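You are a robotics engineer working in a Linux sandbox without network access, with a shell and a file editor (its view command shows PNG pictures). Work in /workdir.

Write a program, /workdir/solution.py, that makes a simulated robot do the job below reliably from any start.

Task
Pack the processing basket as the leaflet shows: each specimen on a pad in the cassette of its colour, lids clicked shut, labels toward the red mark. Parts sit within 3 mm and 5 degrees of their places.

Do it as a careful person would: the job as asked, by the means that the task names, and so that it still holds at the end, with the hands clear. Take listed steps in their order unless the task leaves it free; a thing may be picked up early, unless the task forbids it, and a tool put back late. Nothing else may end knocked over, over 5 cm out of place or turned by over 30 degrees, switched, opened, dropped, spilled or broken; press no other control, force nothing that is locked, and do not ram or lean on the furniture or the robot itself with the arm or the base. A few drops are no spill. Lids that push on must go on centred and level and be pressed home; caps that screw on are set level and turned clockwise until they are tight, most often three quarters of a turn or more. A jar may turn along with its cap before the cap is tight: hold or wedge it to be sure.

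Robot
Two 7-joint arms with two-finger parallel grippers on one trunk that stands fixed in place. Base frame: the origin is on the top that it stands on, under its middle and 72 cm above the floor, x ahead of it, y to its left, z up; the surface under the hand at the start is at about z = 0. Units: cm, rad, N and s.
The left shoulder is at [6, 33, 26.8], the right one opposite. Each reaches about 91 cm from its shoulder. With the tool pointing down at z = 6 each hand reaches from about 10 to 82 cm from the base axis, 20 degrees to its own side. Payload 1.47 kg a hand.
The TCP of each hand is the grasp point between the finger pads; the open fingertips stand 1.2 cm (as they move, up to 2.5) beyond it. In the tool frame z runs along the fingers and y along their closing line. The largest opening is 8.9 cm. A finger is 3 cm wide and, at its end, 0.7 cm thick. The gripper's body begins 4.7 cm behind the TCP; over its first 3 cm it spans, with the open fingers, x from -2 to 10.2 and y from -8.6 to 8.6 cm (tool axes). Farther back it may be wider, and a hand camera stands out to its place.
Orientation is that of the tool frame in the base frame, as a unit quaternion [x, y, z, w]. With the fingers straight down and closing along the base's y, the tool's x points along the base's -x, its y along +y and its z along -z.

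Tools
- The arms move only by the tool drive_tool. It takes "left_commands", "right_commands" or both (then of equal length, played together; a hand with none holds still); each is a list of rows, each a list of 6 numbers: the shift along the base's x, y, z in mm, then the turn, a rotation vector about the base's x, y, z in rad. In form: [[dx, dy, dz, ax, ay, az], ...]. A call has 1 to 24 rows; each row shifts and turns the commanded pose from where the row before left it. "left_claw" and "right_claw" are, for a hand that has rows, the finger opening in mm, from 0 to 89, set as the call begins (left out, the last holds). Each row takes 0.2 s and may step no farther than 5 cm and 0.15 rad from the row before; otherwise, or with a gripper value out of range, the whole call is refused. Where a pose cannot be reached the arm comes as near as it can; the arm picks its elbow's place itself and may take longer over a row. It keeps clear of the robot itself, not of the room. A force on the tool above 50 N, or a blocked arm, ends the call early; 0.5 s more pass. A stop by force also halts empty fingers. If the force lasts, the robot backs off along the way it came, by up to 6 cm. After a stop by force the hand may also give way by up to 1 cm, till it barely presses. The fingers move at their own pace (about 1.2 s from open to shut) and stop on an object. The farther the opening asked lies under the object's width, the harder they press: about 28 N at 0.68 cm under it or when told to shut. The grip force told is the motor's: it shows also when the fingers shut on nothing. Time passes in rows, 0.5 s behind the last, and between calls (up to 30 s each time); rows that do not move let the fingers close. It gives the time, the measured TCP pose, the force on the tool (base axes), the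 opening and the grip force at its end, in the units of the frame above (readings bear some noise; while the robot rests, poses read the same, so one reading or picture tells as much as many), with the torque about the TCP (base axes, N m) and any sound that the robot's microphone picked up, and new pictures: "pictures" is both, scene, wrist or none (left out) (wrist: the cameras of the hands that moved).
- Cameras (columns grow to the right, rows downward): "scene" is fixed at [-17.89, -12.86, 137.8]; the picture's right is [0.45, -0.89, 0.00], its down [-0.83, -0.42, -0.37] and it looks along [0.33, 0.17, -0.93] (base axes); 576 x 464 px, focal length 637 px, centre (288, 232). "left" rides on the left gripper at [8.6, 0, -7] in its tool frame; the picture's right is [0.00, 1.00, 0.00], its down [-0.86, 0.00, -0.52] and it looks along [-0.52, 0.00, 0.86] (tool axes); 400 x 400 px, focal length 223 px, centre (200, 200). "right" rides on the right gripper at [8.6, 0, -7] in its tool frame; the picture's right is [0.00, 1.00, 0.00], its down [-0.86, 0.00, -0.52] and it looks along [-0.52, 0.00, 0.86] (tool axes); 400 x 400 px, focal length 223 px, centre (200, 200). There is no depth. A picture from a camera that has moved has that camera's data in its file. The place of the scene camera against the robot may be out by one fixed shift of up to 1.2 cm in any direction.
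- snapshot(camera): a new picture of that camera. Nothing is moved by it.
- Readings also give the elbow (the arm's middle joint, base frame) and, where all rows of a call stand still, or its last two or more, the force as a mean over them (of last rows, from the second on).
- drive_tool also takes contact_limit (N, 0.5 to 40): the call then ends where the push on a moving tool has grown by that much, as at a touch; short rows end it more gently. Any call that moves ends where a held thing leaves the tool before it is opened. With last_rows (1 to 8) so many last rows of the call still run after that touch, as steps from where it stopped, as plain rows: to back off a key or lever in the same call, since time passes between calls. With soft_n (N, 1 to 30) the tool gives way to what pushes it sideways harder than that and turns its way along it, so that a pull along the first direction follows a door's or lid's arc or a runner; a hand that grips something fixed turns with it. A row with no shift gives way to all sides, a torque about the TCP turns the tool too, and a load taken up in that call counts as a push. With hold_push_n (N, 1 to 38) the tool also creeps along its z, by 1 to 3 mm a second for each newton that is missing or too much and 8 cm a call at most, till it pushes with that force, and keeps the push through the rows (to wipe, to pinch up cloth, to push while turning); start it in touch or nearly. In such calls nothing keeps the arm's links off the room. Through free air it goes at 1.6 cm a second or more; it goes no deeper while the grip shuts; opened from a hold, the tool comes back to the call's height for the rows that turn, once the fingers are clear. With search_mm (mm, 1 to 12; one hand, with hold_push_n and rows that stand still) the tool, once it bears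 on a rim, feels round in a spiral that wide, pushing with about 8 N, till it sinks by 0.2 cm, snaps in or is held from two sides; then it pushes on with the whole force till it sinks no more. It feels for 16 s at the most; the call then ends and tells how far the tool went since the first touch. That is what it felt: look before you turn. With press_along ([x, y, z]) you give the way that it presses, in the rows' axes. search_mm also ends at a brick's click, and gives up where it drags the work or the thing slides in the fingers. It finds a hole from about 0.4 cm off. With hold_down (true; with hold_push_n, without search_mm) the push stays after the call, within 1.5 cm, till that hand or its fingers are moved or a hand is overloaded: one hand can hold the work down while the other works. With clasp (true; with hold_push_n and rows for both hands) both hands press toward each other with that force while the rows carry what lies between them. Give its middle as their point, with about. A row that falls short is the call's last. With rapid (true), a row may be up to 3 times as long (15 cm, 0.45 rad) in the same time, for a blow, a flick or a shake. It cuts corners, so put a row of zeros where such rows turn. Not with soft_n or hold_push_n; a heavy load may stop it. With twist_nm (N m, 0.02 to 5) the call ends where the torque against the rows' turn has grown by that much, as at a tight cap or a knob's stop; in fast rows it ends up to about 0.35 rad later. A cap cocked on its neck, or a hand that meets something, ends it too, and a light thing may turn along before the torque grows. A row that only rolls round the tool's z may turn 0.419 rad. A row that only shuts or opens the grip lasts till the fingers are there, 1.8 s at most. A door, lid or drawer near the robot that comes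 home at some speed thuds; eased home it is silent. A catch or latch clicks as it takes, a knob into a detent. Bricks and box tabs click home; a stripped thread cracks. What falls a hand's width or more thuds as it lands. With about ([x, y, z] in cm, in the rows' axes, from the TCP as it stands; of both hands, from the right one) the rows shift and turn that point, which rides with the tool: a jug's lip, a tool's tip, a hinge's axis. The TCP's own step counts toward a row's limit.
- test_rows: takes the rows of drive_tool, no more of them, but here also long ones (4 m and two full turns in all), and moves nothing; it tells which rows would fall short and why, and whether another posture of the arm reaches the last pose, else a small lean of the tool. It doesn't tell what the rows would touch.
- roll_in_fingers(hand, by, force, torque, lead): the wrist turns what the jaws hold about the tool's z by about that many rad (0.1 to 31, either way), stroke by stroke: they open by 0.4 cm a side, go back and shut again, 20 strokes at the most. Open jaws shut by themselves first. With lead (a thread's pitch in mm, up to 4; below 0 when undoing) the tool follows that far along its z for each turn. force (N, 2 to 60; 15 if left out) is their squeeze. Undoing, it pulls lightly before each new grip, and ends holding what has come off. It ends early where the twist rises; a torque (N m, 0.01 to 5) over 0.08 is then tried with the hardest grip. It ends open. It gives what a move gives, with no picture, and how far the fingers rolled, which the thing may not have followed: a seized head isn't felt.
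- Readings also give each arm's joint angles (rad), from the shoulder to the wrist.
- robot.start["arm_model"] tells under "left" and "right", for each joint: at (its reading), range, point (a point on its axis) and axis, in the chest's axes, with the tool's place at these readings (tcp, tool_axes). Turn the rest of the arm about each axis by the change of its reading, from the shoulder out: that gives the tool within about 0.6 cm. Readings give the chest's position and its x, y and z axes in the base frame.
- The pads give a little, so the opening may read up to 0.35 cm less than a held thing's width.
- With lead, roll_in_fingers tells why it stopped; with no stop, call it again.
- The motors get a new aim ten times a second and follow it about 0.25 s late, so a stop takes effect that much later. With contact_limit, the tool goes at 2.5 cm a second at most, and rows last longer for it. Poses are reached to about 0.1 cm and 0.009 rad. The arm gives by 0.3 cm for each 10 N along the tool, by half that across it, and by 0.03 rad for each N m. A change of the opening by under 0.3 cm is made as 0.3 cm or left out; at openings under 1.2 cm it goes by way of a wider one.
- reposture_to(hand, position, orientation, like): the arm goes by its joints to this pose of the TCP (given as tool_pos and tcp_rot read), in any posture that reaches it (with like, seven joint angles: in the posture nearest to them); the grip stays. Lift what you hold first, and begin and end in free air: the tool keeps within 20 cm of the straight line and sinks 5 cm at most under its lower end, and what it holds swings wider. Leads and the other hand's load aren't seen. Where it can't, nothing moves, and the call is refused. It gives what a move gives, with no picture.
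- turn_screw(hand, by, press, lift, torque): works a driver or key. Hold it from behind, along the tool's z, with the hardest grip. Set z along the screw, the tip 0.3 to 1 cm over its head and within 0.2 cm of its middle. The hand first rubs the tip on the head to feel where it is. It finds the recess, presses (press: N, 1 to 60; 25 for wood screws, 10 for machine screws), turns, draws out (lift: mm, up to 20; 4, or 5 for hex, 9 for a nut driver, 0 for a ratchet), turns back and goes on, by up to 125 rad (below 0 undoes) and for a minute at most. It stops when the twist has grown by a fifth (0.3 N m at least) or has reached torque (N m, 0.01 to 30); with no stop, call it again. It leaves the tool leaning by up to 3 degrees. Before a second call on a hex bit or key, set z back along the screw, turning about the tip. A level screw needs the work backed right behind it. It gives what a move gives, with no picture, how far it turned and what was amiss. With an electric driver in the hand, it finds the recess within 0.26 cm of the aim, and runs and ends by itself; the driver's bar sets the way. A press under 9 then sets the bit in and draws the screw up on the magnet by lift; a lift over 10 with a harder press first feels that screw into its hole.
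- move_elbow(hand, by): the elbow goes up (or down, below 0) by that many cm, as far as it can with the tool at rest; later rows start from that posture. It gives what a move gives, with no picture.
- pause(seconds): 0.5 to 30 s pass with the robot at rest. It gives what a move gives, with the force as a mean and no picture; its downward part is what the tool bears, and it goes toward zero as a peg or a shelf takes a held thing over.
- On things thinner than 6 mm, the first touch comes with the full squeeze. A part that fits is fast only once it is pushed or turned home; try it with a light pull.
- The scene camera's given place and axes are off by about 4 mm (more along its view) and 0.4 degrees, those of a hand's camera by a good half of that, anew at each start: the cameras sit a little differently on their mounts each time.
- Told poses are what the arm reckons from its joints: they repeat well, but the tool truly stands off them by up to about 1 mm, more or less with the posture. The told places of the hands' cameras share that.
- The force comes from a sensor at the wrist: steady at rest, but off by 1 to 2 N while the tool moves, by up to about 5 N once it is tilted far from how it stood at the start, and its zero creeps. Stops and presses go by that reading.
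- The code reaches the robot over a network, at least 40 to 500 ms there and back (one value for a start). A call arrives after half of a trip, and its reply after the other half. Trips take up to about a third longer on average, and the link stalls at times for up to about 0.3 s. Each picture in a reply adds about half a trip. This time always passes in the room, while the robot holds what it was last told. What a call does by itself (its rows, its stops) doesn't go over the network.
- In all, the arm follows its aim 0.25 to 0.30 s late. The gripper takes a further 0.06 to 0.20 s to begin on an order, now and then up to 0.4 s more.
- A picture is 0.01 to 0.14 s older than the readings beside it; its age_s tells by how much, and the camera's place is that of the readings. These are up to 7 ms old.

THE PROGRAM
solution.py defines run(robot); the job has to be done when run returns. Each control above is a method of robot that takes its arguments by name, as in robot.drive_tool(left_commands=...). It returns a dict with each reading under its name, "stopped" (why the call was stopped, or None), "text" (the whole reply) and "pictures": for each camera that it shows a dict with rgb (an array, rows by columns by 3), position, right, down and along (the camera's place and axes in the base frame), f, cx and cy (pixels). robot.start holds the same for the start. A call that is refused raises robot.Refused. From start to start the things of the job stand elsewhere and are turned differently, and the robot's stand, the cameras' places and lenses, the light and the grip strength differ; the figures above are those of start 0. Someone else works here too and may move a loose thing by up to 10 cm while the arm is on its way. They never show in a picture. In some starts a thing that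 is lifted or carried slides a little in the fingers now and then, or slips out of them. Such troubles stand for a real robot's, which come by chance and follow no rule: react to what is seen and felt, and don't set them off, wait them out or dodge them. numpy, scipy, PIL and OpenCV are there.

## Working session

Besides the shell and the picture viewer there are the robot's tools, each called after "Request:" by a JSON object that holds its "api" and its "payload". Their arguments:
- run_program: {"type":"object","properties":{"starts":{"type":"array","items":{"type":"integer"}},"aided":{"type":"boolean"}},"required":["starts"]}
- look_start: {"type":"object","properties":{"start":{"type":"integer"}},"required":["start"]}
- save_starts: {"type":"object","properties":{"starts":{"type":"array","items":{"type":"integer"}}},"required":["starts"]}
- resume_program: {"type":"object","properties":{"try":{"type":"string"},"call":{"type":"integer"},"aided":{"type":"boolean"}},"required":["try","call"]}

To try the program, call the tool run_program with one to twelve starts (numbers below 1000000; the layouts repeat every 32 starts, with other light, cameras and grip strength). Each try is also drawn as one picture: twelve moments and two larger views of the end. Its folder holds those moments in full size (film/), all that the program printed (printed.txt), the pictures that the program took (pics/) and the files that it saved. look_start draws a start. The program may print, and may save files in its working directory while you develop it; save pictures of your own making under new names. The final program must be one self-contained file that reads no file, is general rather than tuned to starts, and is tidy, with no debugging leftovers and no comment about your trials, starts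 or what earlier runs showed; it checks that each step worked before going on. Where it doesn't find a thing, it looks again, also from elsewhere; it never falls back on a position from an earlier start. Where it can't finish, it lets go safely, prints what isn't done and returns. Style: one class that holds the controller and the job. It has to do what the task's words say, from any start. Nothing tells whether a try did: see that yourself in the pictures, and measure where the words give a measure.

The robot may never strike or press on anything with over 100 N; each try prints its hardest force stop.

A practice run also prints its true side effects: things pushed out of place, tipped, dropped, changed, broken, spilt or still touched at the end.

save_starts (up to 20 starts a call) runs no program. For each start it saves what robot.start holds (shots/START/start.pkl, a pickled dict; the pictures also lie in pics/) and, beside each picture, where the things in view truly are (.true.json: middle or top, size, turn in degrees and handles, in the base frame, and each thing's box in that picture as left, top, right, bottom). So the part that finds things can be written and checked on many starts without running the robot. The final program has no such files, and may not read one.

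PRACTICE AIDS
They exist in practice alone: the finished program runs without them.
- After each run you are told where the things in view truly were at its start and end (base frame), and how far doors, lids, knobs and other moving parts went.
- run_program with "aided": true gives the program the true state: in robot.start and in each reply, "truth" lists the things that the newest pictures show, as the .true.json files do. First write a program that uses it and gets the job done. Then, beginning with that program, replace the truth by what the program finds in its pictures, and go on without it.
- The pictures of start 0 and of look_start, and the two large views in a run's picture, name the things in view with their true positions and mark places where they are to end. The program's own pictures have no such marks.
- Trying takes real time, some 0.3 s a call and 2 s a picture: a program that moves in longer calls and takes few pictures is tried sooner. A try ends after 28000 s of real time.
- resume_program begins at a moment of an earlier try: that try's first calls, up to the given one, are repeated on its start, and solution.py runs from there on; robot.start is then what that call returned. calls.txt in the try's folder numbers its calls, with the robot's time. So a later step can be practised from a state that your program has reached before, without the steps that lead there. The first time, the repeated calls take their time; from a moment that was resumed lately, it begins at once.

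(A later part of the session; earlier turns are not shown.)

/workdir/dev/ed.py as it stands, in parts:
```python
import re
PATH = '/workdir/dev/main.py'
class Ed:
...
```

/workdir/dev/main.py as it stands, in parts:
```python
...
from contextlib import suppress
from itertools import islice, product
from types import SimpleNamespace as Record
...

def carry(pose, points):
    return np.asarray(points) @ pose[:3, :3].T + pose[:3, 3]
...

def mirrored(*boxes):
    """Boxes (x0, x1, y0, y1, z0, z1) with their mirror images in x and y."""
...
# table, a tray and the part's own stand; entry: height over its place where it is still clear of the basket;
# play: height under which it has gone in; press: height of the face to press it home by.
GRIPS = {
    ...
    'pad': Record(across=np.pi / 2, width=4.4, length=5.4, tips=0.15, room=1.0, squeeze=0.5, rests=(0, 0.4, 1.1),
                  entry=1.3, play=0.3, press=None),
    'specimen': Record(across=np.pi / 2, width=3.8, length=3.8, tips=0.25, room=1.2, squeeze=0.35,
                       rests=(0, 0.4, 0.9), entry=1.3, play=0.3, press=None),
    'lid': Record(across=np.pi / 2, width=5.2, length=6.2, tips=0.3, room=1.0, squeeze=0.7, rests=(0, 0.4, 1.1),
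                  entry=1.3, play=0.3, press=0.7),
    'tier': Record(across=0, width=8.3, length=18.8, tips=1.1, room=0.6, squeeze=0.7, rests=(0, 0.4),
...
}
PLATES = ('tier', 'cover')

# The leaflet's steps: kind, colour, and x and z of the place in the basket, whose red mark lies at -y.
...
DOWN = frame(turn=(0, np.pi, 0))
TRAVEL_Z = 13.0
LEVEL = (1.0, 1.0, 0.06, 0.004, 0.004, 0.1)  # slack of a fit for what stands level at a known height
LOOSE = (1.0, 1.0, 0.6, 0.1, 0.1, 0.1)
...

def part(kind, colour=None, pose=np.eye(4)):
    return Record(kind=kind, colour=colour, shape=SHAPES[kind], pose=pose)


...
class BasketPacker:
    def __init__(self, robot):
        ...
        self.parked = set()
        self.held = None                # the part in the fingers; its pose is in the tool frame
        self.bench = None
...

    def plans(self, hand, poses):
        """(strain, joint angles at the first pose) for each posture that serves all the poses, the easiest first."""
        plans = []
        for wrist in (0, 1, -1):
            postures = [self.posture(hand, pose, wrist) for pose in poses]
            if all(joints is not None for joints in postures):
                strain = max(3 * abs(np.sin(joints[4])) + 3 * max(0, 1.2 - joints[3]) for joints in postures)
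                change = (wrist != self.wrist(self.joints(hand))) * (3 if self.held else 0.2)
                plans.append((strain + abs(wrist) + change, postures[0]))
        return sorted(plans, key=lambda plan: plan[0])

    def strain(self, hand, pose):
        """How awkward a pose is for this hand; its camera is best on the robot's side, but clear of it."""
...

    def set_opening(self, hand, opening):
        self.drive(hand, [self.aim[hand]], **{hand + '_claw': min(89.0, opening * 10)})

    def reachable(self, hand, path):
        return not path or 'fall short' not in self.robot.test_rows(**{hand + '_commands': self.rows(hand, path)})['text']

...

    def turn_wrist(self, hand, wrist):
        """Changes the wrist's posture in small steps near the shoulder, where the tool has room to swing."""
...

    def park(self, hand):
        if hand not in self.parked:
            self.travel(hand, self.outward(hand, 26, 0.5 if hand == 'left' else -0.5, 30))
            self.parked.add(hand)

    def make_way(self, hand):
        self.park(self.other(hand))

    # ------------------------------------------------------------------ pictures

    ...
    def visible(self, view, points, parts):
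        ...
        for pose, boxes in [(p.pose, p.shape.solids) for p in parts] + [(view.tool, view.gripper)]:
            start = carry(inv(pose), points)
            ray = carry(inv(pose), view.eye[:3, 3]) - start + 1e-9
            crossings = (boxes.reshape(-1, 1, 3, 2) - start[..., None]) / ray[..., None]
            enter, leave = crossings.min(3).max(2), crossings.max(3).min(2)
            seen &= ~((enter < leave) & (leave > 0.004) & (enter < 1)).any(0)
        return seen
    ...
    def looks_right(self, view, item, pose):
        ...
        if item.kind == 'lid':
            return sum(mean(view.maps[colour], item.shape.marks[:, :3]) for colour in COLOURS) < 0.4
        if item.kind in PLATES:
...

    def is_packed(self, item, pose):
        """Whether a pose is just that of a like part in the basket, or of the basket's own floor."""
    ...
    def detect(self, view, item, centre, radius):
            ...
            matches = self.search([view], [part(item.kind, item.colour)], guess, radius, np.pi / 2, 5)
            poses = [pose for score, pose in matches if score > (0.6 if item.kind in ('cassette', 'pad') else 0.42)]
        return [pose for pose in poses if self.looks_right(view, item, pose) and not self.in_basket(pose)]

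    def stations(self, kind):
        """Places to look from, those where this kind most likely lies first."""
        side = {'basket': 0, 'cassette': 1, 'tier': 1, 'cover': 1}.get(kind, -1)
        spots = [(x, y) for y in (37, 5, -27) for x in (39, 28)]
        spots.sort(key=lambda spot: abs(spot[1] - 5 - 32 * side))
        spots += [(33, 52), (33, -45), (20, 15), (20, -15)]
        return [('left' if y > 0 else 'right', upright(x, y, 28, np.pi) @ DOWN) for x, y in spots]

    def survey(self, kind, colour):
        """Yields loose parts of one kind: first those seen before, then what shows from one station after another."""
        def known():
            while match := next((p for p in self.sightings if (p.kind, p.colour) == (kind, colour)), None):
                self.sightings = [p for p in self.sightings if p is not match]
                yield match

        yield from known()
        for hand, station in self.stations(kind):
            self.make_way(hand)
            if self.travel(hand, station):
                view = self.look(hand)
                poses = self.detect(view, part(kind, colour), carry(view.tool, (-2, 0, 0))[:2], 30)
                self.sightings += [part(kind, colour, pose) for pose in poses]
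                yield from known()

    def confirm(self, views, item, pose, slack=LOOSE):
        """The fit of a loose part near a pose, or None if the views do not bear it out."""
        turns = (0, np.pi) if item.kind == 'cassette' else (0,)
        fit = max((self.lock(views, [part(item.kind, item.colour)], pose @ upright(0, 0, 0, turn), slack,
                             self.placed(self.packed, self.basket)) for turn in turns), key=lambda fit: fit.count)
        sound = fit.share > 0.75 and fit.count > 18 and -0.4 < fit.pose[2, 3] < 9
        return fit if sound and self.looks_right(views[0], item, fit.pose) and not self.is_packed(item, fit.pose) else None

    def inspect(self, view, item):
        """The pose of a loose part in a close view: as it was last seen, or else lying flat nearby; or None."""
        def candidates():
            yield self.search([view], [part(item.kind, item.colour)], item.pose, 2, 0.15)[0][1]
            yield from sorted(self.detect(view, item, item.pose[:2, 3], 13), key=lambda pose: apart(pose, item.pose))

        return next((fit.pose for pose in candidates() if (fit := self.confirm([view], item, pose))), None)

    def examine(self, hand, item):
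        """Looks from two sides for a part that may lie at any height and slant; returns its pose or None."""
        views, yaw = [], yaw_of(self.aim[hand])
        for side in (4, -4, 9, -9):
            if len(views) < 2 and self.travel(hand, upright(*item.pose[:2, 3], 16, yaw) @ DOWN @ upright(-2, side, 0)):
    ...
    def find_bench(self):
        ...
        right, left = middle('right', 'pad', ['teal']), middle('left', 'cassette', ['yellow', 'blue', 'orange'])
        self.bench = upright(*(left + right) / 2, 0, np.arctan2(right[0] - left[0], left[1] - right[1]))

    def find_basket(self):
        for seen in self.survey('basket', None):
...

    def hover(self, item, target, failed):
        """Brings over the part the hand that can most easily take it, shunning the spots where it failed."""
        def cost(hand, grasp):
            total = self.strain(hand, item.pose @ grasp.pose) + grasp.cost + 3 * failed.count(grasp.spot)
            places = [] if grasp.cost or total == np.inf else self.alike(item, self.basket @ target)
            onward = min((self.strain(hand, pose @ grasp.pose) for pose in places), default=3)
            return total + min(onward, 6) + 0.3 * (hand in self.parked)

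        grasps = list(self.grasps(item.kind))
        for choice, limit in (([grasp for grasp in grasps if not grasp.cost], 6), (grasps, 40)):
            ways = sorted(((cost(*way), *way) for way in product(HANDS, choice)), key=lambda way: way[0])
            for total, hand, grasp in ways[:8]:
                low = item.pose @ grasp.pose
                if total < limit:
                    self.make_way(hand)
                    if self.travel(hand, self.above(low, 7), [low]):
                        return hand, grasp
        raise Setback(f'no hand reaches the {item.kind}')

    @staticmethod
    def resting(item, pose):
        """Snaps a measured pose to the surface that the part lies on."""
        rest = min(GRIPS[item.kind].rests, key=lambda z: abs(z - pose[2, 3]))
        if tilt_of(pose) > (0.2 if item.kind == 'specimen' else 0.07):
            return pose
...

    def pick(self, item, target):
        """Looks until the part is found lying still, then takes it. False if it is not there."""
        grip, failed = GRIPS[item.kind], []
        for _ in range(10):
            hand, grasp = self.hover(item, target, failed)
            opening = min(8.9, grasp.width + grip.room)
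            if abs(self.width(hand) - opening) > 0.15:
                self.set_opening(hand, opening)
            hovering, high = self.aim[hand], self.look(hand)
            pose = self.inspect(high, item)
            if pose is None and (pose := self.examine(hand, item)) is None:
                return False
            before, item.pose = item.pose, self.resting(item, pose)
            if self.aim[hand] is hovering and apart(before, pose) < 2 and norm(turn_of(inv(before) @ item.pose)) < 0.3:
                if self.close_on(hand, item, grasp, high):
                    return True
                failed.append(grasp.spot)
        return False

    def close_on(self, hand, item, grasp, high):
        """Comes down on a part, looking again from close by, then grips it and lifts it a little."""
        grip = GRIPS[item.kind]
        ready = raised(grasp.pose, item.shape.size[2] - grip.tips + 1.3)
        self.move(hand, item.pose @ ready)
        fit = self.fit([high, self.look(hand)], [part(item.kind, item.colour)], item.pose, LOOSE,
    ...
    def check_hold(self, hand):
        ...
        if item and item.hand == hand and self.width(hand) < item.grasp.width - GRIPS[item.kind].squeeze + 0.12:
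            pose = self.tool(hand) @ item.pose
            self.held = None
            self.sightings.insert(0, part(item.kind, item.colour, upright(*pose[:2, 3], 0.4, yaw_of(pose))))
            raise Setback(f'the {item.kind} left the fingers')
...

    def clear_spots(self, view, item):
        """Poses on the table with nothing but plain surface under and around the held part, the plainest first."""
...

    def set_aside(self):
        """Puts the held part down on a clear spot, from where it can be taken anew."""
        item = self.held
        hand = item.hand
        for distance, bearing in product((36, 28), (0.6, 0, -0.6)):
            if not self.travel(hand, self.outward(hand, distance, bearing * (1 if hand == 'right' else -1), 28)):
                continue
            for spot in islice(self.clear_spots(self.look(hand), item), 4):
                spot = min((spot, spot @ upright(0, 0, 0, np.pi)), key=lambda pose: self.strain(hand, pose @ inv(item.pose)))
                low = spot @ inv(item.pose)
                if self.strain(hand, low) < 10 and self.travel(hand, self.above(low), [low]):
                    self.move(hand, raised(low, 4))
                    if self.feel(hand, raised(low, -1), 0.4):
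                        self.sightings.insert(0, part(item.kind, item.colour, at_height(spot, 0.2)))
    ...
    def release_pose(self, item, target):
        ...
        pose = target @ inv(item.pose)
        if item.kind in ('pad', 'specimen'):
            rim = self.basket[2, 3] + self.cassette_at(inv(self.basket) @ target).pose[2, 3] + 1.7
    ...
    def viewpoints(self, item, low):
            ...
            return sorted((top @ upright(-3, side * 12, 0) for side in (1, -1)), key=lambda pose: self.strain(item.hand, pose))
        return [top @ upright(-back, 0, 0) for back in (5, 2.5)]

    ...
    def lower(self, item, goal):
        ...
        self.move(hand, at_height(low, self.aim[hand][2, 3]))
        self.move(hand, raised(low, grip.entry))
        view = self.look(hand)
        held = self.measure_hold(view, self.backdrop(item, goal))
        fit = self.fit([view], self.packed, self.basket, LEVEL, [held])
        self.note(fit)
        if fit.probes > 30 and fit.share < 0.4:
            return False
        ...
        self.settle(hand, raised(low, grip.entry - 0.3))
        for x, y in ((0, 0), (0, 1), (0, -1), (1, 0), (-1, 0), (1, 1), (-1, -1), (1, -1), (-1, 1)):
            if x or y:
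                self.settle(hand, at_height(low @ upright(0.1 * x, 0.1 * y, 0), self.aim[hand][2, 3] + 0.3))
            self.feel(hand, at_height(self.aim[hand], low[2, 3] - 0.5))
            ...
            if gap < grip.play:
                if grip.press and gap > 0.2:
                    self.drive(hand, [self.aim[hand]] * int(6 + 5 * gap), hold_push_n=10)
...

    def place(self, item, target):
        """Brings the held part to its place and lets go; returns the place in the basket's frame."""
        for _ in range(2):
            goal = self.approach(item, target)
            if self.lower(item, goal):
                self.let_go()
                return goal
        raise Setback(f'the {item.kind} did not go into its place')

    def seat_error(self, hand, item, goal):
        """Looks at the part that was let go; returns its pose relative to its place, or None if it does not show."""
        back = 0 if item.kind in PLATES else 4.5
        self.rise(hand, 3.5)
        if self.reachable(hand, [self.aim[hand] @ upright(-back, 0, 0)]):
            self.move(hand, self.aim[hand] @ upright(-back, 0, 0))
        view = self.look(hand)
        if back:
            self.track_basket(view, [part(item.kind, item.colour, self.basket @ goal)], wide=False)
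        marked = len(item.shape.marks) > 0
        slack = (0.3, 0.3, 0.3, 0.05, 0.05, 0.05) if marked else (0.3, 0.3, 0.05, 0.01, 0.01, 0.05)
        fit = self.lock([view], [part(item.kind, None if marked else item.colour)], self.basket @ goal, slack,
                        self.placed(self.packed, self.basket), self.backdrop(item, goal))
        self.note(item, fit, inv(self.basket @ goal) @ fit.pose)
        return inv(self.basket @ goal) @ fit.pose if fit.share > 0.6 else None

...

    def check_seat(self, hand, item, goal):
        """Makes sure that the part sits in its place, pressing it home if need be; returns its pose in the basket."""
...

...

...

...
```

View /tmp/a.png

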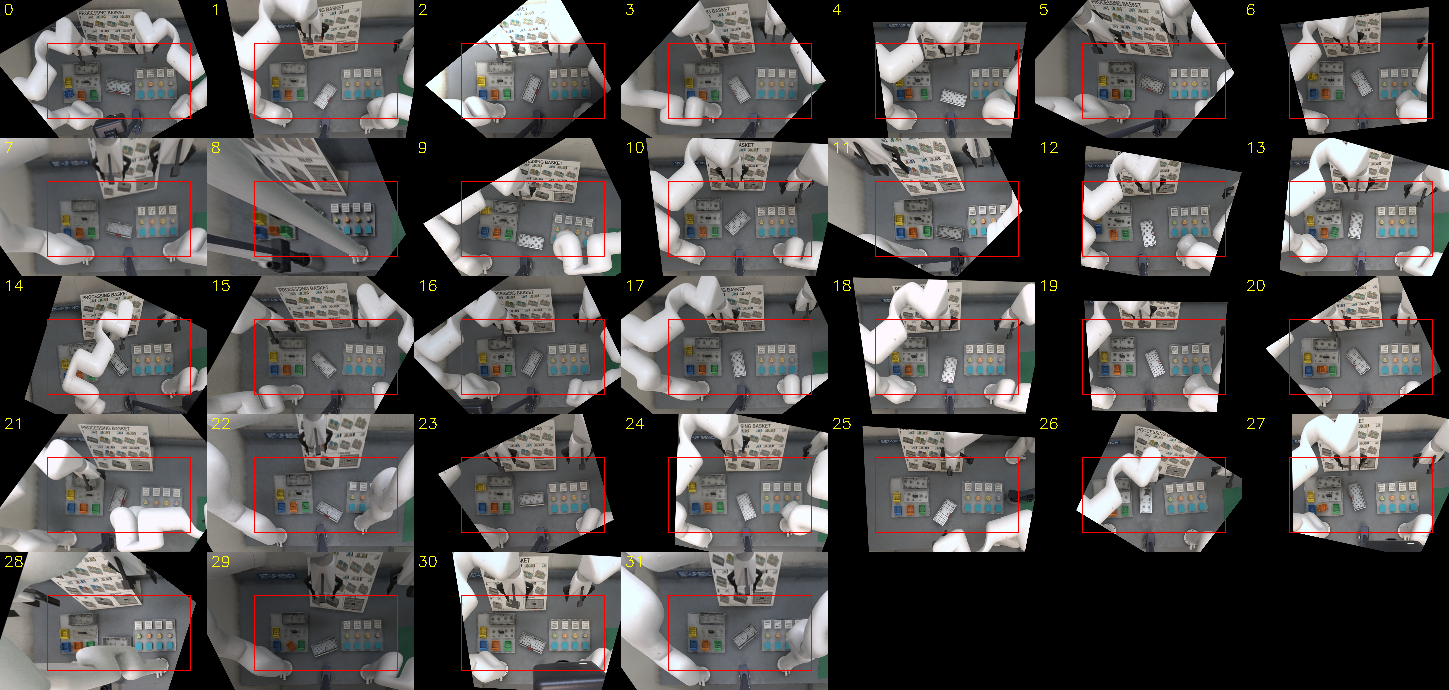

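```bash
cd /workdir; cat > /tmp/e.py <<'E'
import sys; sys.path.insert(0,'/workdir/dev')
from ed import Ed
e=Ed()
e.sub('''def carry(pose, points):''','''def levelled(pose):
    return upright(*pose[:3, 3], yaw_of(pose))


def carry(pose, points):''')
e.sub('''def mirrored(*boxes):''','''def pierce(pose, boxes, points, rays):
    """For each box and each ray from a point: at which multiples of the ray it enters and leaves the box."""
    crossings = (boxes.reshape(-1, 1, 3, 2) - carry(inv(pose), points)[..., None]) / (rays @ pose[:3, :3] + 1e-9)[..., None]
    return crossings.min(3).max(2), crossings.max(3).min(2)


def mirrored(*boxes):''')
e.sub("entry=1.3, play=0.3, press=None),\n    'specimen'","entry=1.3, play=0.3, press=0.4),\n    'specimen'")
e.sub("entry=1.3, play=0.3, press=None),","entry=1.3, play=0.3, press=0.7),")
e.sub("press: height of the face to press it home by.","press: height of the face to press or slide it home by.")
e.sub('''PLATES = ('tier', 'cover')
''','''INLAYS = ('pad', 'specimen')
PLATES = ('tier', 'cover')
''')
e.sub("in ('pad', 'specimen'):","in INLAYS:")
e.sub('''TRAVEL_Z = 13.0
''','''FLANK = ((0.7, 0), (1.1, 2.5), (1.5, 3.6), (2, 4.3), (2.6, 4.9), (3.2, 5.5), (3.8, 5.8))  # finger's back: out, up
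NUDGES = [(0, 0)] + [(0.085 * ring * np.sin(a), 0.085 * ring * np.cos(a))
                     for ring in (1, 2) for half in np.arange(3 * ring) * np.pi / 3 / ring for a in (half, half + np.pi)]
TRAVEL_Z = 13.0
''')
e.sub('''def part(kind, colour=None, pose=np.eye(4)):
    return Record(kind=kind, colour=colour, shape=SHAPES[kind], pose=pose)
''','''def part(kind, colour=None, pose=np.eye(4), astray=False, stuck=False):
    """astray: it may lie at any height and slant near the pose; stuck: it would not go home from there."""
    return Record(kind=kind, colour=colour, shape=SHAPES[kind], pose=pose, astray=astray, stuck=stuck)
''')
e.method('plans','''
    def plans(self, hand, poses):
        """(strain, joint angles at the first pose) for each posture that serves all the poses, the easiest first.
        The wrist never turns over with a part in the fingers."""
        plans, now = [], self.wrist(self.joints(hand))
        for wrist in (now,) if self.held else (0, 1, -1):
            postures = [self.posture(hand, pose, wrist) for pose in poses]
            if all(joints is not None for joints in postures):
                strain = max(3 * abs(np.sin(joints[4])) + 3 * max(0, 1.2 - joints[3]) for joints in postures)
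                plans.append((strain + abs(wrist) + 0.2 * (wrist != now), postures[0]))
        return sorted(plans, key=lambda plan: plan[0])
''')
e.method('strain','''
    def overhang(self, pose):
        """How far the tool or its camera stands out beyond the trays, toward the walls."""
        return max(0, (carry(inv(self.bench) @ pose, [(0, 0, 0), (10, 0, -6)])[:, :2] - (40, 43)).max())

    def crowding(self, hand, pose):
        """How near the tool comes to the robot's body, the table and the walls; its camera is best on the robot's side."""
        own, other = (self.arms[side]['point'][0][:2] for side in (hand, self.other(hand)))
        back, camera = carry(pose, [(0, y, -8.5) for y in (0, -3, 3)])[:, :2], carry(pose, (10, 0, -6))[:2]
        lowest = carry(pose, [(x, y, -4.7) for x, y in ((10, -3), (10, 3), (-3, -7), (-3, 7))])[:, 2].min()
        room = min(norm(camera - post) for post in ((0, 0), own))
        if min(norm(back - own, axis=1).min() - 12.9, norm(back[0] - other) - 18, room - 9, lowest - 2.5) < 0 \\
                or pose[2, 2] > -0.6:
            return np.inf
        return ((max(0, 17 - room) + max(0, 28 - norm(back[0] - other))) / 2 + max(0, norm(back[0] - own) - 45) / 6
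                + self.overhang(pose) / 2 + norm(camera) / 50 + 6 * tilt_of(pose) ** 2)

    def strain(self, hand, *poses):
        """How awkward it is for the hand to serve the poses with one posture."""
        crowding = sum(self.crowding(hand, pose) for pose in poses)
        plans = crowding < np.inf and self.plans(hand, poses)
        return crowding + plans[0][0] if plans else np.inf
''')
e.method('set_opening','''
    def set_opening(self, hand, opening):
        if abs(self.width(hand) - min(8.9, opening)) > 0.15:
            self.drive(hand, [self.aim[hand]], **{hand + '_claw': min(89.0, opening * 10)})
''')
e.sub('''    def turn_wrist(self, hand, wrist):''','''    def glide(self, hand, joints, goal, splits=2):
        """Swings to the goal; where a held part would be tilted on the way, it goes by level halfway poses."""
        if self.swing(hand, joints, goal):
            return True
        if not (self.held and splits):
            return False
        half = (self.joints(hand) + joints) / 2
        lean = sum(turn_of(inv(levelled(pose) @ DOWN) @ pose) for pose in (self.aim[hand], goal)) / 2
        middle = levelled(self.forward(hand, half)[0]) @ DOWN @ frame(turn=lean)
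        middle = at_height(middle, (self.aim[hand] + goal)[2, 3] / 2)
        half = self.inverse(hand, middle, half)
        return half is not None and self.glide(hand, half, middle, splits - 1) and self.glide(hand, joints, goal, splits - 1)

    def turn_wrist(self, hand, wrist):''')
e.method('travel','''
    def travel(self, hand, goal, then=(), later=()):
        """Goes to a pose above everything, in a posture that also serves for the poses that follow then and later."""
        for _, joints in self.plans(hand, [goal, *then, *later]):
            self.rise(hand)
            if abs(joints - self.joints(hand))[4:].max() > 0.8:
                self.stand_off(hand, self.joints(hand))
                if not self.turn_wrist(hand, self.wrist(joints)):
                    continue
                self.stand_off(hand, joints)
            if self.glide(hand, joints, goal) and self.reachable(hand, list(then)):
                return True
        return False
''')
e.method('park','''
    def park(self, hand):
        """Takes the hand as far to its own side as the walls allow."""
        if hand not in self.parked:
            side = 1 if hand == 'left' else -1
            self.travel(hand, min((self.outward(hand, 26, side * bearing, 30) for bearing in np.arange(0.5, -0.6, -0.1)),
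                                  key=self.overhang))
            self.parked.add(hand)
''')
e.sub('''            start = carry(inv(pose), points)
            ray = carry(inv(pose), view.eye[:3, 3]) - start + 1e-9
            crossings = (boxes.reshape(-1, 1, 3, 2) - start[..., None]) / ray[..., None]
            enter, leave = crossings.min(3).max(2), crossings.max(3).min(2)
''','''            enter, leave = pierce(pose, boxes, points, view.eye[:3, 3] - points)
''')
e.sub("for colour in COLOURS) < 0.4","for colour in COLOURS.keys() - {'tan'}) < 0.5")
e.method('is_packed','')
e.sub("score > (0.6 if item.kind in ('cassette', 'pad') else 0.42)]","score > {'lid': 0.85, 'specimen': 0.42}.get(item.kind, 0.6)]")
e.method('stations','''
    def stations(self, kind):
        """Hands and poses to look over the bench from, first where this kind most likely lies."""
        tray = {'basket': -5, 'cassette': 24, 'tier': 24, 'cover': 24}.get(kind, -34)
        for x, y in sorted(product((9, -5), (24, -5, -34, -55)), key=lambda spot: abs(spot[1] - tray)):
            spot = self.bench @ upright(x, y, 0)
            hand = min(HANDS, key=lambda hand: self.polar(hand, spot)[0])
            distance, bearing = self.polar(hand, spot)
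            if distance < 45:
                yield hand, self.outward(hand, max(distance + 8, 22), bearing, 28)
            else:
                yield hand, self.outward(hand, min(distance - 4, 64), bearing, 24) @ upright(0, 0, 0, 2.8)
''')
e.method('survey','''
    def survey(self, kind, colour):
        """Yields loose parts of one kind: first those seen before, then what shows from one station after another."""
        def known():
            while match := next((p for p in self.sightings if (p.kind, p.colour) == (kind, colour)), None):
                self.sightings = [p for p in self.sightings if p is not match]
                yield match

        yield from known()
        for hand, station in 2 * list(self.stations(kind)):
            self.make_way(hand)
            if self.overhang(station) < 3 and self.travel(hand, station):
                view = self.look(hand)
                poses = self.detect(view, part(kind, colour), carry(view.tool, (-4, 0, 0))[:2], 30)
                self.sightings += [part(kind, colour, pose) for pose in poses
                                   if ((inv(self.bench) @ pose)[:2, 3] < (32, 52)).all()]
                yield from known()
''')
e.method('confirm','''
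    def confirm(self, views, item, pose, slack=LOOSE):
        """The fit of a loose part near a pose, or None if the views do not bear it out."""
        turns = (0, np.pi) if item.kind == 'cassette' else (0,)
        fit = max((self.lock(views, [part(item.kind, item.colour)], pose @ upright(0, 0, 0, turn), slack,
                             self.placed(self.packed, self.basket)) for turn in turns), key=lambda fit: fit.count)
        sound = fit.share > 0.75 and fit.count > 18 and -0.4 < fit.pose[2, 3] < 9
        return fit if sound and self.looks_right(views[0], item, fit.pose) else None

    def recognise(self, views, item):
        """The fit of a part that still lies about as it was last seen, or None."""
        return self.confirm(views, item, self.search(views, [part(item.kind, item.colour)], item.pose, 2, 0.15)[0][1])
''')
e.method('inspect','''
    def inspect(self, view, item):
        """Updates a loose part's pose from a close view: as it was last seen, or else lying flat nearby."""
        fit = self.recognise([view], item)
        if not fit:
            poses = sorted(self.detect(view, item, item.pose[:2, 3], 13), key=lambda pose: apart(pose, item.pose))
            fit = next(filter(None, (self.confirm([view], item, pose) for pose in poses)), None)
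        if fit:
            item.pose = self.resting(item, fit.pose)
            self.sightings = [p for p in self.sightings if p.kind != item.kind or apart(p.pose, item.pose) > 2]
        return bool(fit)
''')
e.method('examine','''
    def seek(self, views, item):
        """The fit of a part at any height and slant near its pose, or None; like parts that lie as before don't count."""
        others = [p.pose for p in self.placed(self.packed, self.basket) + self.sightings
                  if (p.kind, p.colour) == (item.kind, item.colour) and apart(p.pose, item.pose) < 17
                  and (fit := self.recognise(views, p)) and abs((fit.pose - p.pose)[2, 3]) < 0.3]
        alone, half = [part(item.kind, item.colour)], item.shape.size[:2].min() / 2
        for slant, ways in ((0, 1), (0.27, 6), (0.55, 12), (0.85, 16)):
            planes = [frame((*item.pose[:2, 3], z), slant * np.array([np.cos(a), np.sin(a), 0]))
                      @ upright(0, 0, 0, self.tray_yaw)
                      for z in np.arange(0.2 + half * np.sin(slant), 9 if apart(item.pose, self.basket) < 20 else 4, 0.8)
                      for a in np.arange(ways) * 2 * np.pi / ways]
            matches = [(score, pose) for plane in planes for score, pose in self.search(views, alone, plane, 10, np.pi / 2, 3)
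                       if score > 0.25 and all(apart(pose, other) > 3 for other in others)]
            fits = [self.confirm(views, item, pose, ASKEW) for _, pose in sorted(matches, key=lambda m: -m[0])[:8]]
            if any(fits):
                return max(filter(None, fits), key=lambda fit: fit.count)
        return None

    def examine(self, item):
        """Updates the pose of a part that is astray from a pair of views, if need be from the other side too."""
        ways = [(hand, upright(*item.pose[:2, 3], 16, yaw_of(self.aim[hand]) + k * np.pi / 4) @ DOWN @ upright(-2, 0, 0))
                for hand in HANDS for k in range(8)]
        ways = sorted(((self.strain(*way) + 2 * (way[0] in self.parked), *way) for way in ways), key=lambda way: way[0])
        behind = next(way for way in ways if abs(wrap(yaw_of(way[2]) - yaw_of(ways[0][2]))) > 2)
        for strain, item.hand, pose in (ways[0], behind):
            self.make_way(item.hand)
            sides = (side for side in (4, -4, 0, 8, -8) if strain < np.inf and self.travel(item.hand, pose @ upright(0, side, 0)))
            views = [self.look(item.hand) for _ in islice(sides, 2)]
            if views and (fit := self.seek(views, item)):
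                item.pose = self.resting(item, fit.pose)
                return True
        return False
''')
e.method('grasps','''
    def headroom(self, item, pose, width):
        """How far back along its axis the tool must stay for its fingers to clear the table and the basket."""
        half = (width + GRIPS[item.kind].room) / 2
        section = [(y, 0) for y in np.arange(width / 2 + 0.1, half + 0.6, 0.25)] + [(half + y, z) for y, z in FLANK]
        points = carry(pose, [(x, side * y, finger_tip(width) - z)
                              for x in np.linspace(-1.5, 1.5, 11) for side in (1, -1) for y, z in section])
        lifts = [0, (points[:, 2].min() - min(item.pose[2, 3], 0.4)) / pose[2, 2]]
        for p in self.placed(self.packed, self.basket) if apart(pose, self.basket) < 20 else ():
            enter, leave = pierce(p.pose, p.shape.solids, points, -pose[:3, 2])
            lifts += list(leave[enter < leave] + 0.05)
        return max(lifts)

    def grasps(self, item):
        """Ways to hold a part: the tool's pose in its frame, the width held, where the fingers go, and a cost.
        Only the proper ones, upright and in the middle, are good to pack with."""
        grip = GRIPS[item.kind]
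        for crosswise, flip, side, lean in product((0, 1), (1, -1), (0, 1, -1), (0, -0.2, 0.2, -0.35, 0.4, -0.6, 0.6, 0.8)):
            width, length = (grip.length, grip.width) if crosswise else (grip.width, grip.length)
            if width > 8.5:
                continue
            tips = 0.15 if crosswise and item.kind == 'cassette' else grip.tips
            middle = upright(0, 0, tips, grip.across + (crosswise + flip - 1) * np.pi / 2) @ DOWN
            pose = (middle @ frame((flip * side * min(1.7, length / 2 - 1), 0, 0), (0, lean, 0))
                    @ upright(np.clip(5 * lean, -1.5, 1.5), 0, -finger_tip(width)))
            lift = self.headroom(item, item.pose @ pose, width)
            pose = pose @ upright(0, 0, -lift)
            edge = np.linspace(-length / 2, length / 2, 41) * (item.kind != 'specimen')
            x, _, z = carry(inv(pose) @ middle, [(x, 0, tips - item.shape.size[2]) for x in edge]).T
            bite = finger_tip(width) - z[abs(x) < 1.5].min(initial=9)
            if bite > 0.15:
                makeshift = 1.5 * crosswise + abs(side) + 3 * abs(lean)
                yield Record(pose=pose, width=width, spot=(crosswise, side), proper=not makeshift,
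                             cost=makeshift + 3 * bool(makeshift) + min(lift / bite, 1 / bite))
''')
e.method('hover','''
    def hover(self, item, target, failed):
        """Brings over the part the hand that can most easily take it, shunning the spots where it failed."""
        def way(hand, grasp):
            low = item.pose @ grasp.pose
            alone = self.strain(hand, low)
            places = self.alike(item, self.basket @ target) if grasp.proper and alone < np.inf else []
            cost, later = min([(alone + 3 + 3 * grasp.proper, [])] + [(self.strain(hand, low, pose @ grasp.pose),
                              [pose @ grasp.pose]) for pose in places], key=lambda option: option[0])
            return cost + grasp.cost + 3 * failed.count(grasp.spot) + 0.3 * (hand in self.parked), hand, grasp, later

        grasps = list(self.grasps(item))
        for choice, limit in (([grasp for grasp in grasps if grasp.proper], 7), (grasps, 40)):
            ways = sorted((way(hand, grasp) for hand in HANDS for grasp in choice), key=lambda way: way[0])
            for cost, item.hand, item.grasp, later in ways[:8]:
                low = item.pose @ item.grasp.pose
                if cost < limit:
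                    self.make_way(item.hand)
                    self.rise(item.hand)
                    self.set_opening(item.hand, item.grasp.width + GRIPS[item.kind].room)
                    if self.travel(item.hand, self.above(low, 7), [low], later):
                        return True
        return False
''')
e.method('pick','''
    def pick(self, item, target):
        """Looks until the part is found lying still, then takes it, unless it has fallen into its place.
        False if it is not there or cannot be taken."""
        failed = []
        for _ in range(7):
            if item.astray and not self.examine(item):
                return False
            if item.astray and not item.stuck and self.is_lodged(item, target):
                return True
            if not self.hover(item, target, failed):
                break
            before, high = item.pose, self.look(item.hand)
            if not item.astray and not self.inspect(high, item):
                item.astray = True
            elif apart(before, item.pose) < 2 and norm(turn_of(inv(before) @ item.pose)) < 0.3 \\
                    and self.crowding(item.hand, item.pose @ item.grasp.pose) < np.inf:
                if self.close_on(item, high):
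                    return True
                failed.append(item.grasp.spot)
        if self.in_basket(item.pose):
            self.sightings.insert(0, part(item.kind, item.colour, item.pose, astray=True))
        return False
''')
e.method('close_on','''
    def close_on(self, item, high):
        """Comes down on a part, looking again from close by, then grips it and lifts it a little."""
        hand, grasp, grip = item.hand, item.grasp, GRIPS[item.kind]
        ready = grasp.pose @ upright(0, 0, grip.tips - item.shape.size[2] - 1.3)
        if self.feel(hand, item.pose @ ready, 0.5, 8):
            return False
        fit = self.fit([high, self.look(hand)], [part(item.kind, item.colour)], item.pose, LOOSE,
                       self.placed(self.packed, self.basket))
        if fit.share > 0.7:
            item.pose = self.resting(item, fit.pose)
        elif not item.astray:
            return False
        low = item.pose @ grasp.pose
        self.feel(hand, item.pose @ ready, 0.5, 8)
        if not self.feel(hand, low, 0.25) and norm(miss := (low - self.tool(hand))[:3, 3]) > 0.1:
            self.feel(hand, frame(miss) @ low)
        if self.tool(hand)[2, 3] < low[2, 3] + 0.3:
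            self.set_opening(hand, grasp.width - grip.squeeze)
            if abs(self.width(hand) - grasp.width) < 0.25:
                if item.kind == 'pad' and item.pose[2, 3] == grip.rests[-1] and not item.astray:
                    self.tray_yaw += wrap(yaw_of(item.pose) - self.tray_yaw, np.pi)
                item.origin, item.pose = item.pose, inv(self.tool(hand)) @ item.pose
                item.pose[1, 3] = 0
                self.held = item
                if not self.feel(hand, self.aim[hand] @ upright(0, 0, -2.5), 0.5, 8):
                    return True
                self.held, item.pose, item.astray = None, item.origin, True
            self.set_opening(hand, grasp.width + grip.room)
        return False
''')
e.sub("part(item.kind, item.colour, upright(*pose[:2, 3], 0.4, yaw_of(pose))))","part(item.kind, item.colour, self.tool(hand) @ item.pose, astray=True))")
e.sub('''            pose = self.tool(hand) @ item.pose
            self.held = None''','''            self.held = None''')
e.method('clear_spots','''
    def clear_spots(self, item):
        """Looks round for poses on the table with only plain surface under and around the held part."""
        half = item.shape.size[:2] / 2 + 2
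        patch = np.array([(x, y, 0.2) for x, y in product(*(np.linspace(-h, h, int(6 * h)) for h in half))])
        here = self.polar(item.hand, self.aim[item.hand])[1]
        for bearing in sorted((-0.8, -0.3, 0.3, 0.8), key=lambda bearing: abs(bearing - here)):
            station = self.outward(item.hand, 42, bearing, TRAVEL_Z + 3)
            if self.overhang(station) or not self.travel(item.hand, station):
                continue
            view = self.look(item.hand)
            smooth = cv2.GaussianBlur(np.log(view.rgb + 10), (0, 0), 1)
            busy = cv2.morphologyEx(smooth, cv2.MORPH_GRADIENT, np.ones((3, 3))).max(2)
            spots = []
            for x, y, yaw in product(range(-22, 11, 2), range(-22, 23, 2), np.arange(4) * np.pi / 4):
                pose = upright(*carry(view.tool, (x, y, 0))[:2], 0, self.tray_yaw + yaw)
                if 22 < self.polar(item.hand, pose)[0] < 56 and apart(pose, self.basket) > 11 + half.max() \\
                        and ((inv(self.bench) @ pose)[:2, 3] < (30, 38)).all():
                    spots.append((self.sample(view, busy, carry(pose, patch)).max(), pose))
            held = self.placed([item], view.tool)
            yield from islice((pose for score, pose in sorted(spots, key=lambda spot: spot[0])
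                               if score < 0.12 and self.visible(view, carry(pose, patch), held).all()), 4)
''')
e.method('set_aside','''
    def set_aside(self):
        """Puts the held part down where it can be taken anew: on a clear spot, or else back where it lay."""
        item = self.held
        for spot in chain(self.clear_spots(item), [item.origin]):
            lows = [spot @ upright(0, 0, 0, turn) @ inv(item.pose) for turn in (0, np.pi)]
            low = min(lows, key=lambda pose: self.strain(item.hand, pose))
            if (spot is item.origin or self.strain(item.hand, low) < 10) and self.travel(item.hand, self.above(low), [low]):
                if self.feel(item.hand, raised(low, 1.5), 0.5, 8) or self.feel(item.hand, raised(low, -1), 0.3):
                    self.sightings.insert(0, part(item.kind, item.colour, self.tool(item.hand) @ item.pose))
                    return self.let_go()
        raise Setback(f'there is no clear spot for the {item.kind}')
''')
e.sub("from itertools import islice, product","from itertools import chain, islice, product")
e.sub("for back in (5, 2.5)]","for back in (5, 2.5, 0)]")
e.sub('''        for x, y in ((0, 0), (0, 1), (0, -1), (1, 0), (-1, 0), (1, 1), (-1, -1), (1, -1), (-1, 1)):
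            if x or y:
                self.settle(hand, at_height(low @ upright(0.1 * x, 0.1 * y, 0), self.aim[hand][2, 3] + 0.3))''','''        for x, y in NUDGES:
            if x or y:
                self.settle(hand, at_height(low @ upright(x, y, 0), self.aim[hand][2, 3] + 0.3))''')
e.sub("if grip.press and gap > 0.2:","if item.kind not in INLAYS and gap > 0.2:")
e.sub('''        self.move(hand, raised(low, grip.entry))
        view''','''        if self.feel(hand, raised(low, grip.entry), 0.5, 8):
            return False
        view''')
e.method('place','''
    def place(self, item, target):
        """Brings the held part to its place and lets go."""
        for _ in range(2):
            goal = self.approach(item, target)
            if self.lower(item, goal):
                self.let_go()
                item.pose = self.basket @ goal
                return
        raise Setback(f'the {item.kind} did not go into its place')

    def offset(self, item, target):
        """The pose of a loose part relative to its place."""
        offset = inv(self.basket @ target) @ item.pose
        turn = yaw_of(offset)
        return offset @ upright(0, 0, 0, wrap(turn, item.shape.period) * (item.kind != 'specimen') - turn)

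    def is_lodged(self, item, target):
        """Whether a loose part lies so near its place that it can be slid or pressed home."""
        offset = self.offset(item, target)
        if item.kind in INLAYS:
            return norm(offset[:2, 3]) < 1.6 and offset[2, 3] < 1 and abs(yaw_of(offset)) < 0.3
        return norm(offset[:2, 3]) < 0.33 and offset[2, 3] < GRIPS[item.kind].play and abs(yaw_of(offset)) < 0.07
''')
e.method('seat_error','''
    def view_seat(self, item):
        """Updates the pose of a part that should lie in its place; False if it does not show there."""
        hand, back = item.hand, 0 if item.kind in PLATES else 4.5
        goal = inv(self.basket) @ item.pose
        self.rise(hand, 3.5)
        viewpoint = at_height(frame((item.pose - self.aim[hand])[:3, 3]) @ self.aim[hand], self.aim[hand][2, 3]) @ upright(-back, 0, 0)
        if self.reachable(hand, [viewpoint]):
            self.move(hand, viewpoint)
        view = self.look(hand)
        if back:
            self.track_basket(view, [item], wide=False)
        inlay = item.kind in INLAYS
        slack = (0.3, 0.3, 0.05, 0.01, 0.01, 0.05) if inlay else (0.3, 0.3, 0.3, 0.05, 0.05, 0.05)
        fit = self.lock([view], [part(item.kind, item.colour if inlay else None)], self.basket @ goal, slack,
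                        self.placed(self.packed, self.basket), self.backdrop(item, goal))
        if fit.share > 0.6:
            item.pose = fit.pose
        return fit.share > 0.6
''')
e.method('press','''
    def touch(self, item):
        """Sets the shut fingertips on the middle of a part in the basket."""
        hand = item.hand
        self.set_opening(hand, 0)
        face = upright(*carry(item.pose, (0, 0, GRIPS[item.kind].press)), yaw_of(self.basket))
        lows = [raised(face, finger_tip(0)) @ upright(0, 0, 0, turn) @ DOWN for turn in (np.pi / 2, -np.pi / 2)]
        for low in sorted(lows, key=lambda pose: norm(turn_of(inv(self.aim[hand]) @ pose))):
            if self.travel(hand, self.above(low, 3), [low]):
                if self.feel(hand, raised(low, 0.7), 0.5, 8) or self.feel(hand, raised(low, -1)):
                    return True
        return False

    def press(self, item):
        """Presses a part home, harder each time; True if it clicks."""
        for force in (14, 26, 38) if self.touch(item) else ():
            if not self.state['heard']:
                self.drive(item.hand, [self.aim[item.hand]] * 6, hold_push_n=force)
        return bool(self.state['heard'])

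    def slide(self, item, target):
        """Draws a pad or specimen to its place under a light push."""
        goal = item.pose @ inv(self.offset(item, target))
        if self.touch(item):
            start = self.aim[item.hand]
            end = at_height(goal @ inv(levelled(item.pose)) @ start, start[2, 3])
            self.drive(item.hand, [start] * 3 + self.between(start, end, 0.12) + [end] * 3, hold_push_n=4)
            item.pose = goal
''')
e.method('check_seat','''
    def seat(self, item, target):
        """Makes sure that the part sits in its place, sliding or pressing it home if need be."""
        for limit in (0.16, 0.2, 0.24, 0.28):
            if not ((self.view_seat(item) or self.examine(item)) and self.is_lodged(item, target)):
                break
            offset = self.offset(item, target)
            home = abs(offset[2, 3]) / 0.35 + tilt_of(offset) / 0.09 < 1.3
            if item.kind == 'lid':
                home = home and self.press(item)
            elif item.kind in INLAYS:
                home = home and norm(offset[:2, 3]) < (limit if item.kind == 'specimen' else 0.28)
                if not home:
                    self.slide(item, target)
            elif not home:
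                self.press(item)
                item.pose = item.pose @ inv(offset)
            if home:
                return self.packed.append(part(item.kind, item.colour, target @ at_height(levelled(offset), 0)))
        self.sightings.insert(0, part(item.kind, item.colour, item.pose, astray=True, stuck=True))
        raise Setback(f'the {item.kind} does not sit in its place')
''')
e.method('install','''
    def install(self, kind, colour, target):
        """Fetches a part and puts it at the target, a pose in the basket's frame."""
        problem = Setback(f'no {kind} was found that could be taken')
        for item in islice(self.survey(kind, colour), 12):
            try:
                if self.pick(item, target):
                    if self.held and item.grasp.proper:
                        self.place(item, target)
                    if not self.held:
                        return self.seat(item, target)
            except Setback as setback:
                problem = setback
                self.note(setback)
            with suppress(Setback):
                if self.held:
                    self.set_aside()
            if self.held:
                break
        raise problem
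''')
e.sub('''        self.note(fit)
''','')
e.sub('''            self.find_basket()
''','''            self.find_bench()
            self.find_basket()
''')
e.sub('''left[1] - right[1]))
''','''left[1] - right[1]))
        self.tray_yaw = yaw_of(self.bench) - np.pi / 2
''')
e.sub('''                if kind in ('pad', 'specimen', 'lid'):
                    target = self.cassette_at(target).pose @ upright(0, CAVITY_Y, z)
''','''                if kind in INLAYS + ('lid',):
                    target = self.cassette_at(target).pose @ upright(0, CAVITY_Y, z)
                if kind == 'specimen':
                    target[:2, 3] = (target[:2, 3] + (x, CAVITY_Y)) / 2
''')
e.save()
E
python3 /tmp/e.py && python3 -m pyflakes dev/main.py 2>&1 | head
```

```text
python3.13: No module named pyflakes
```

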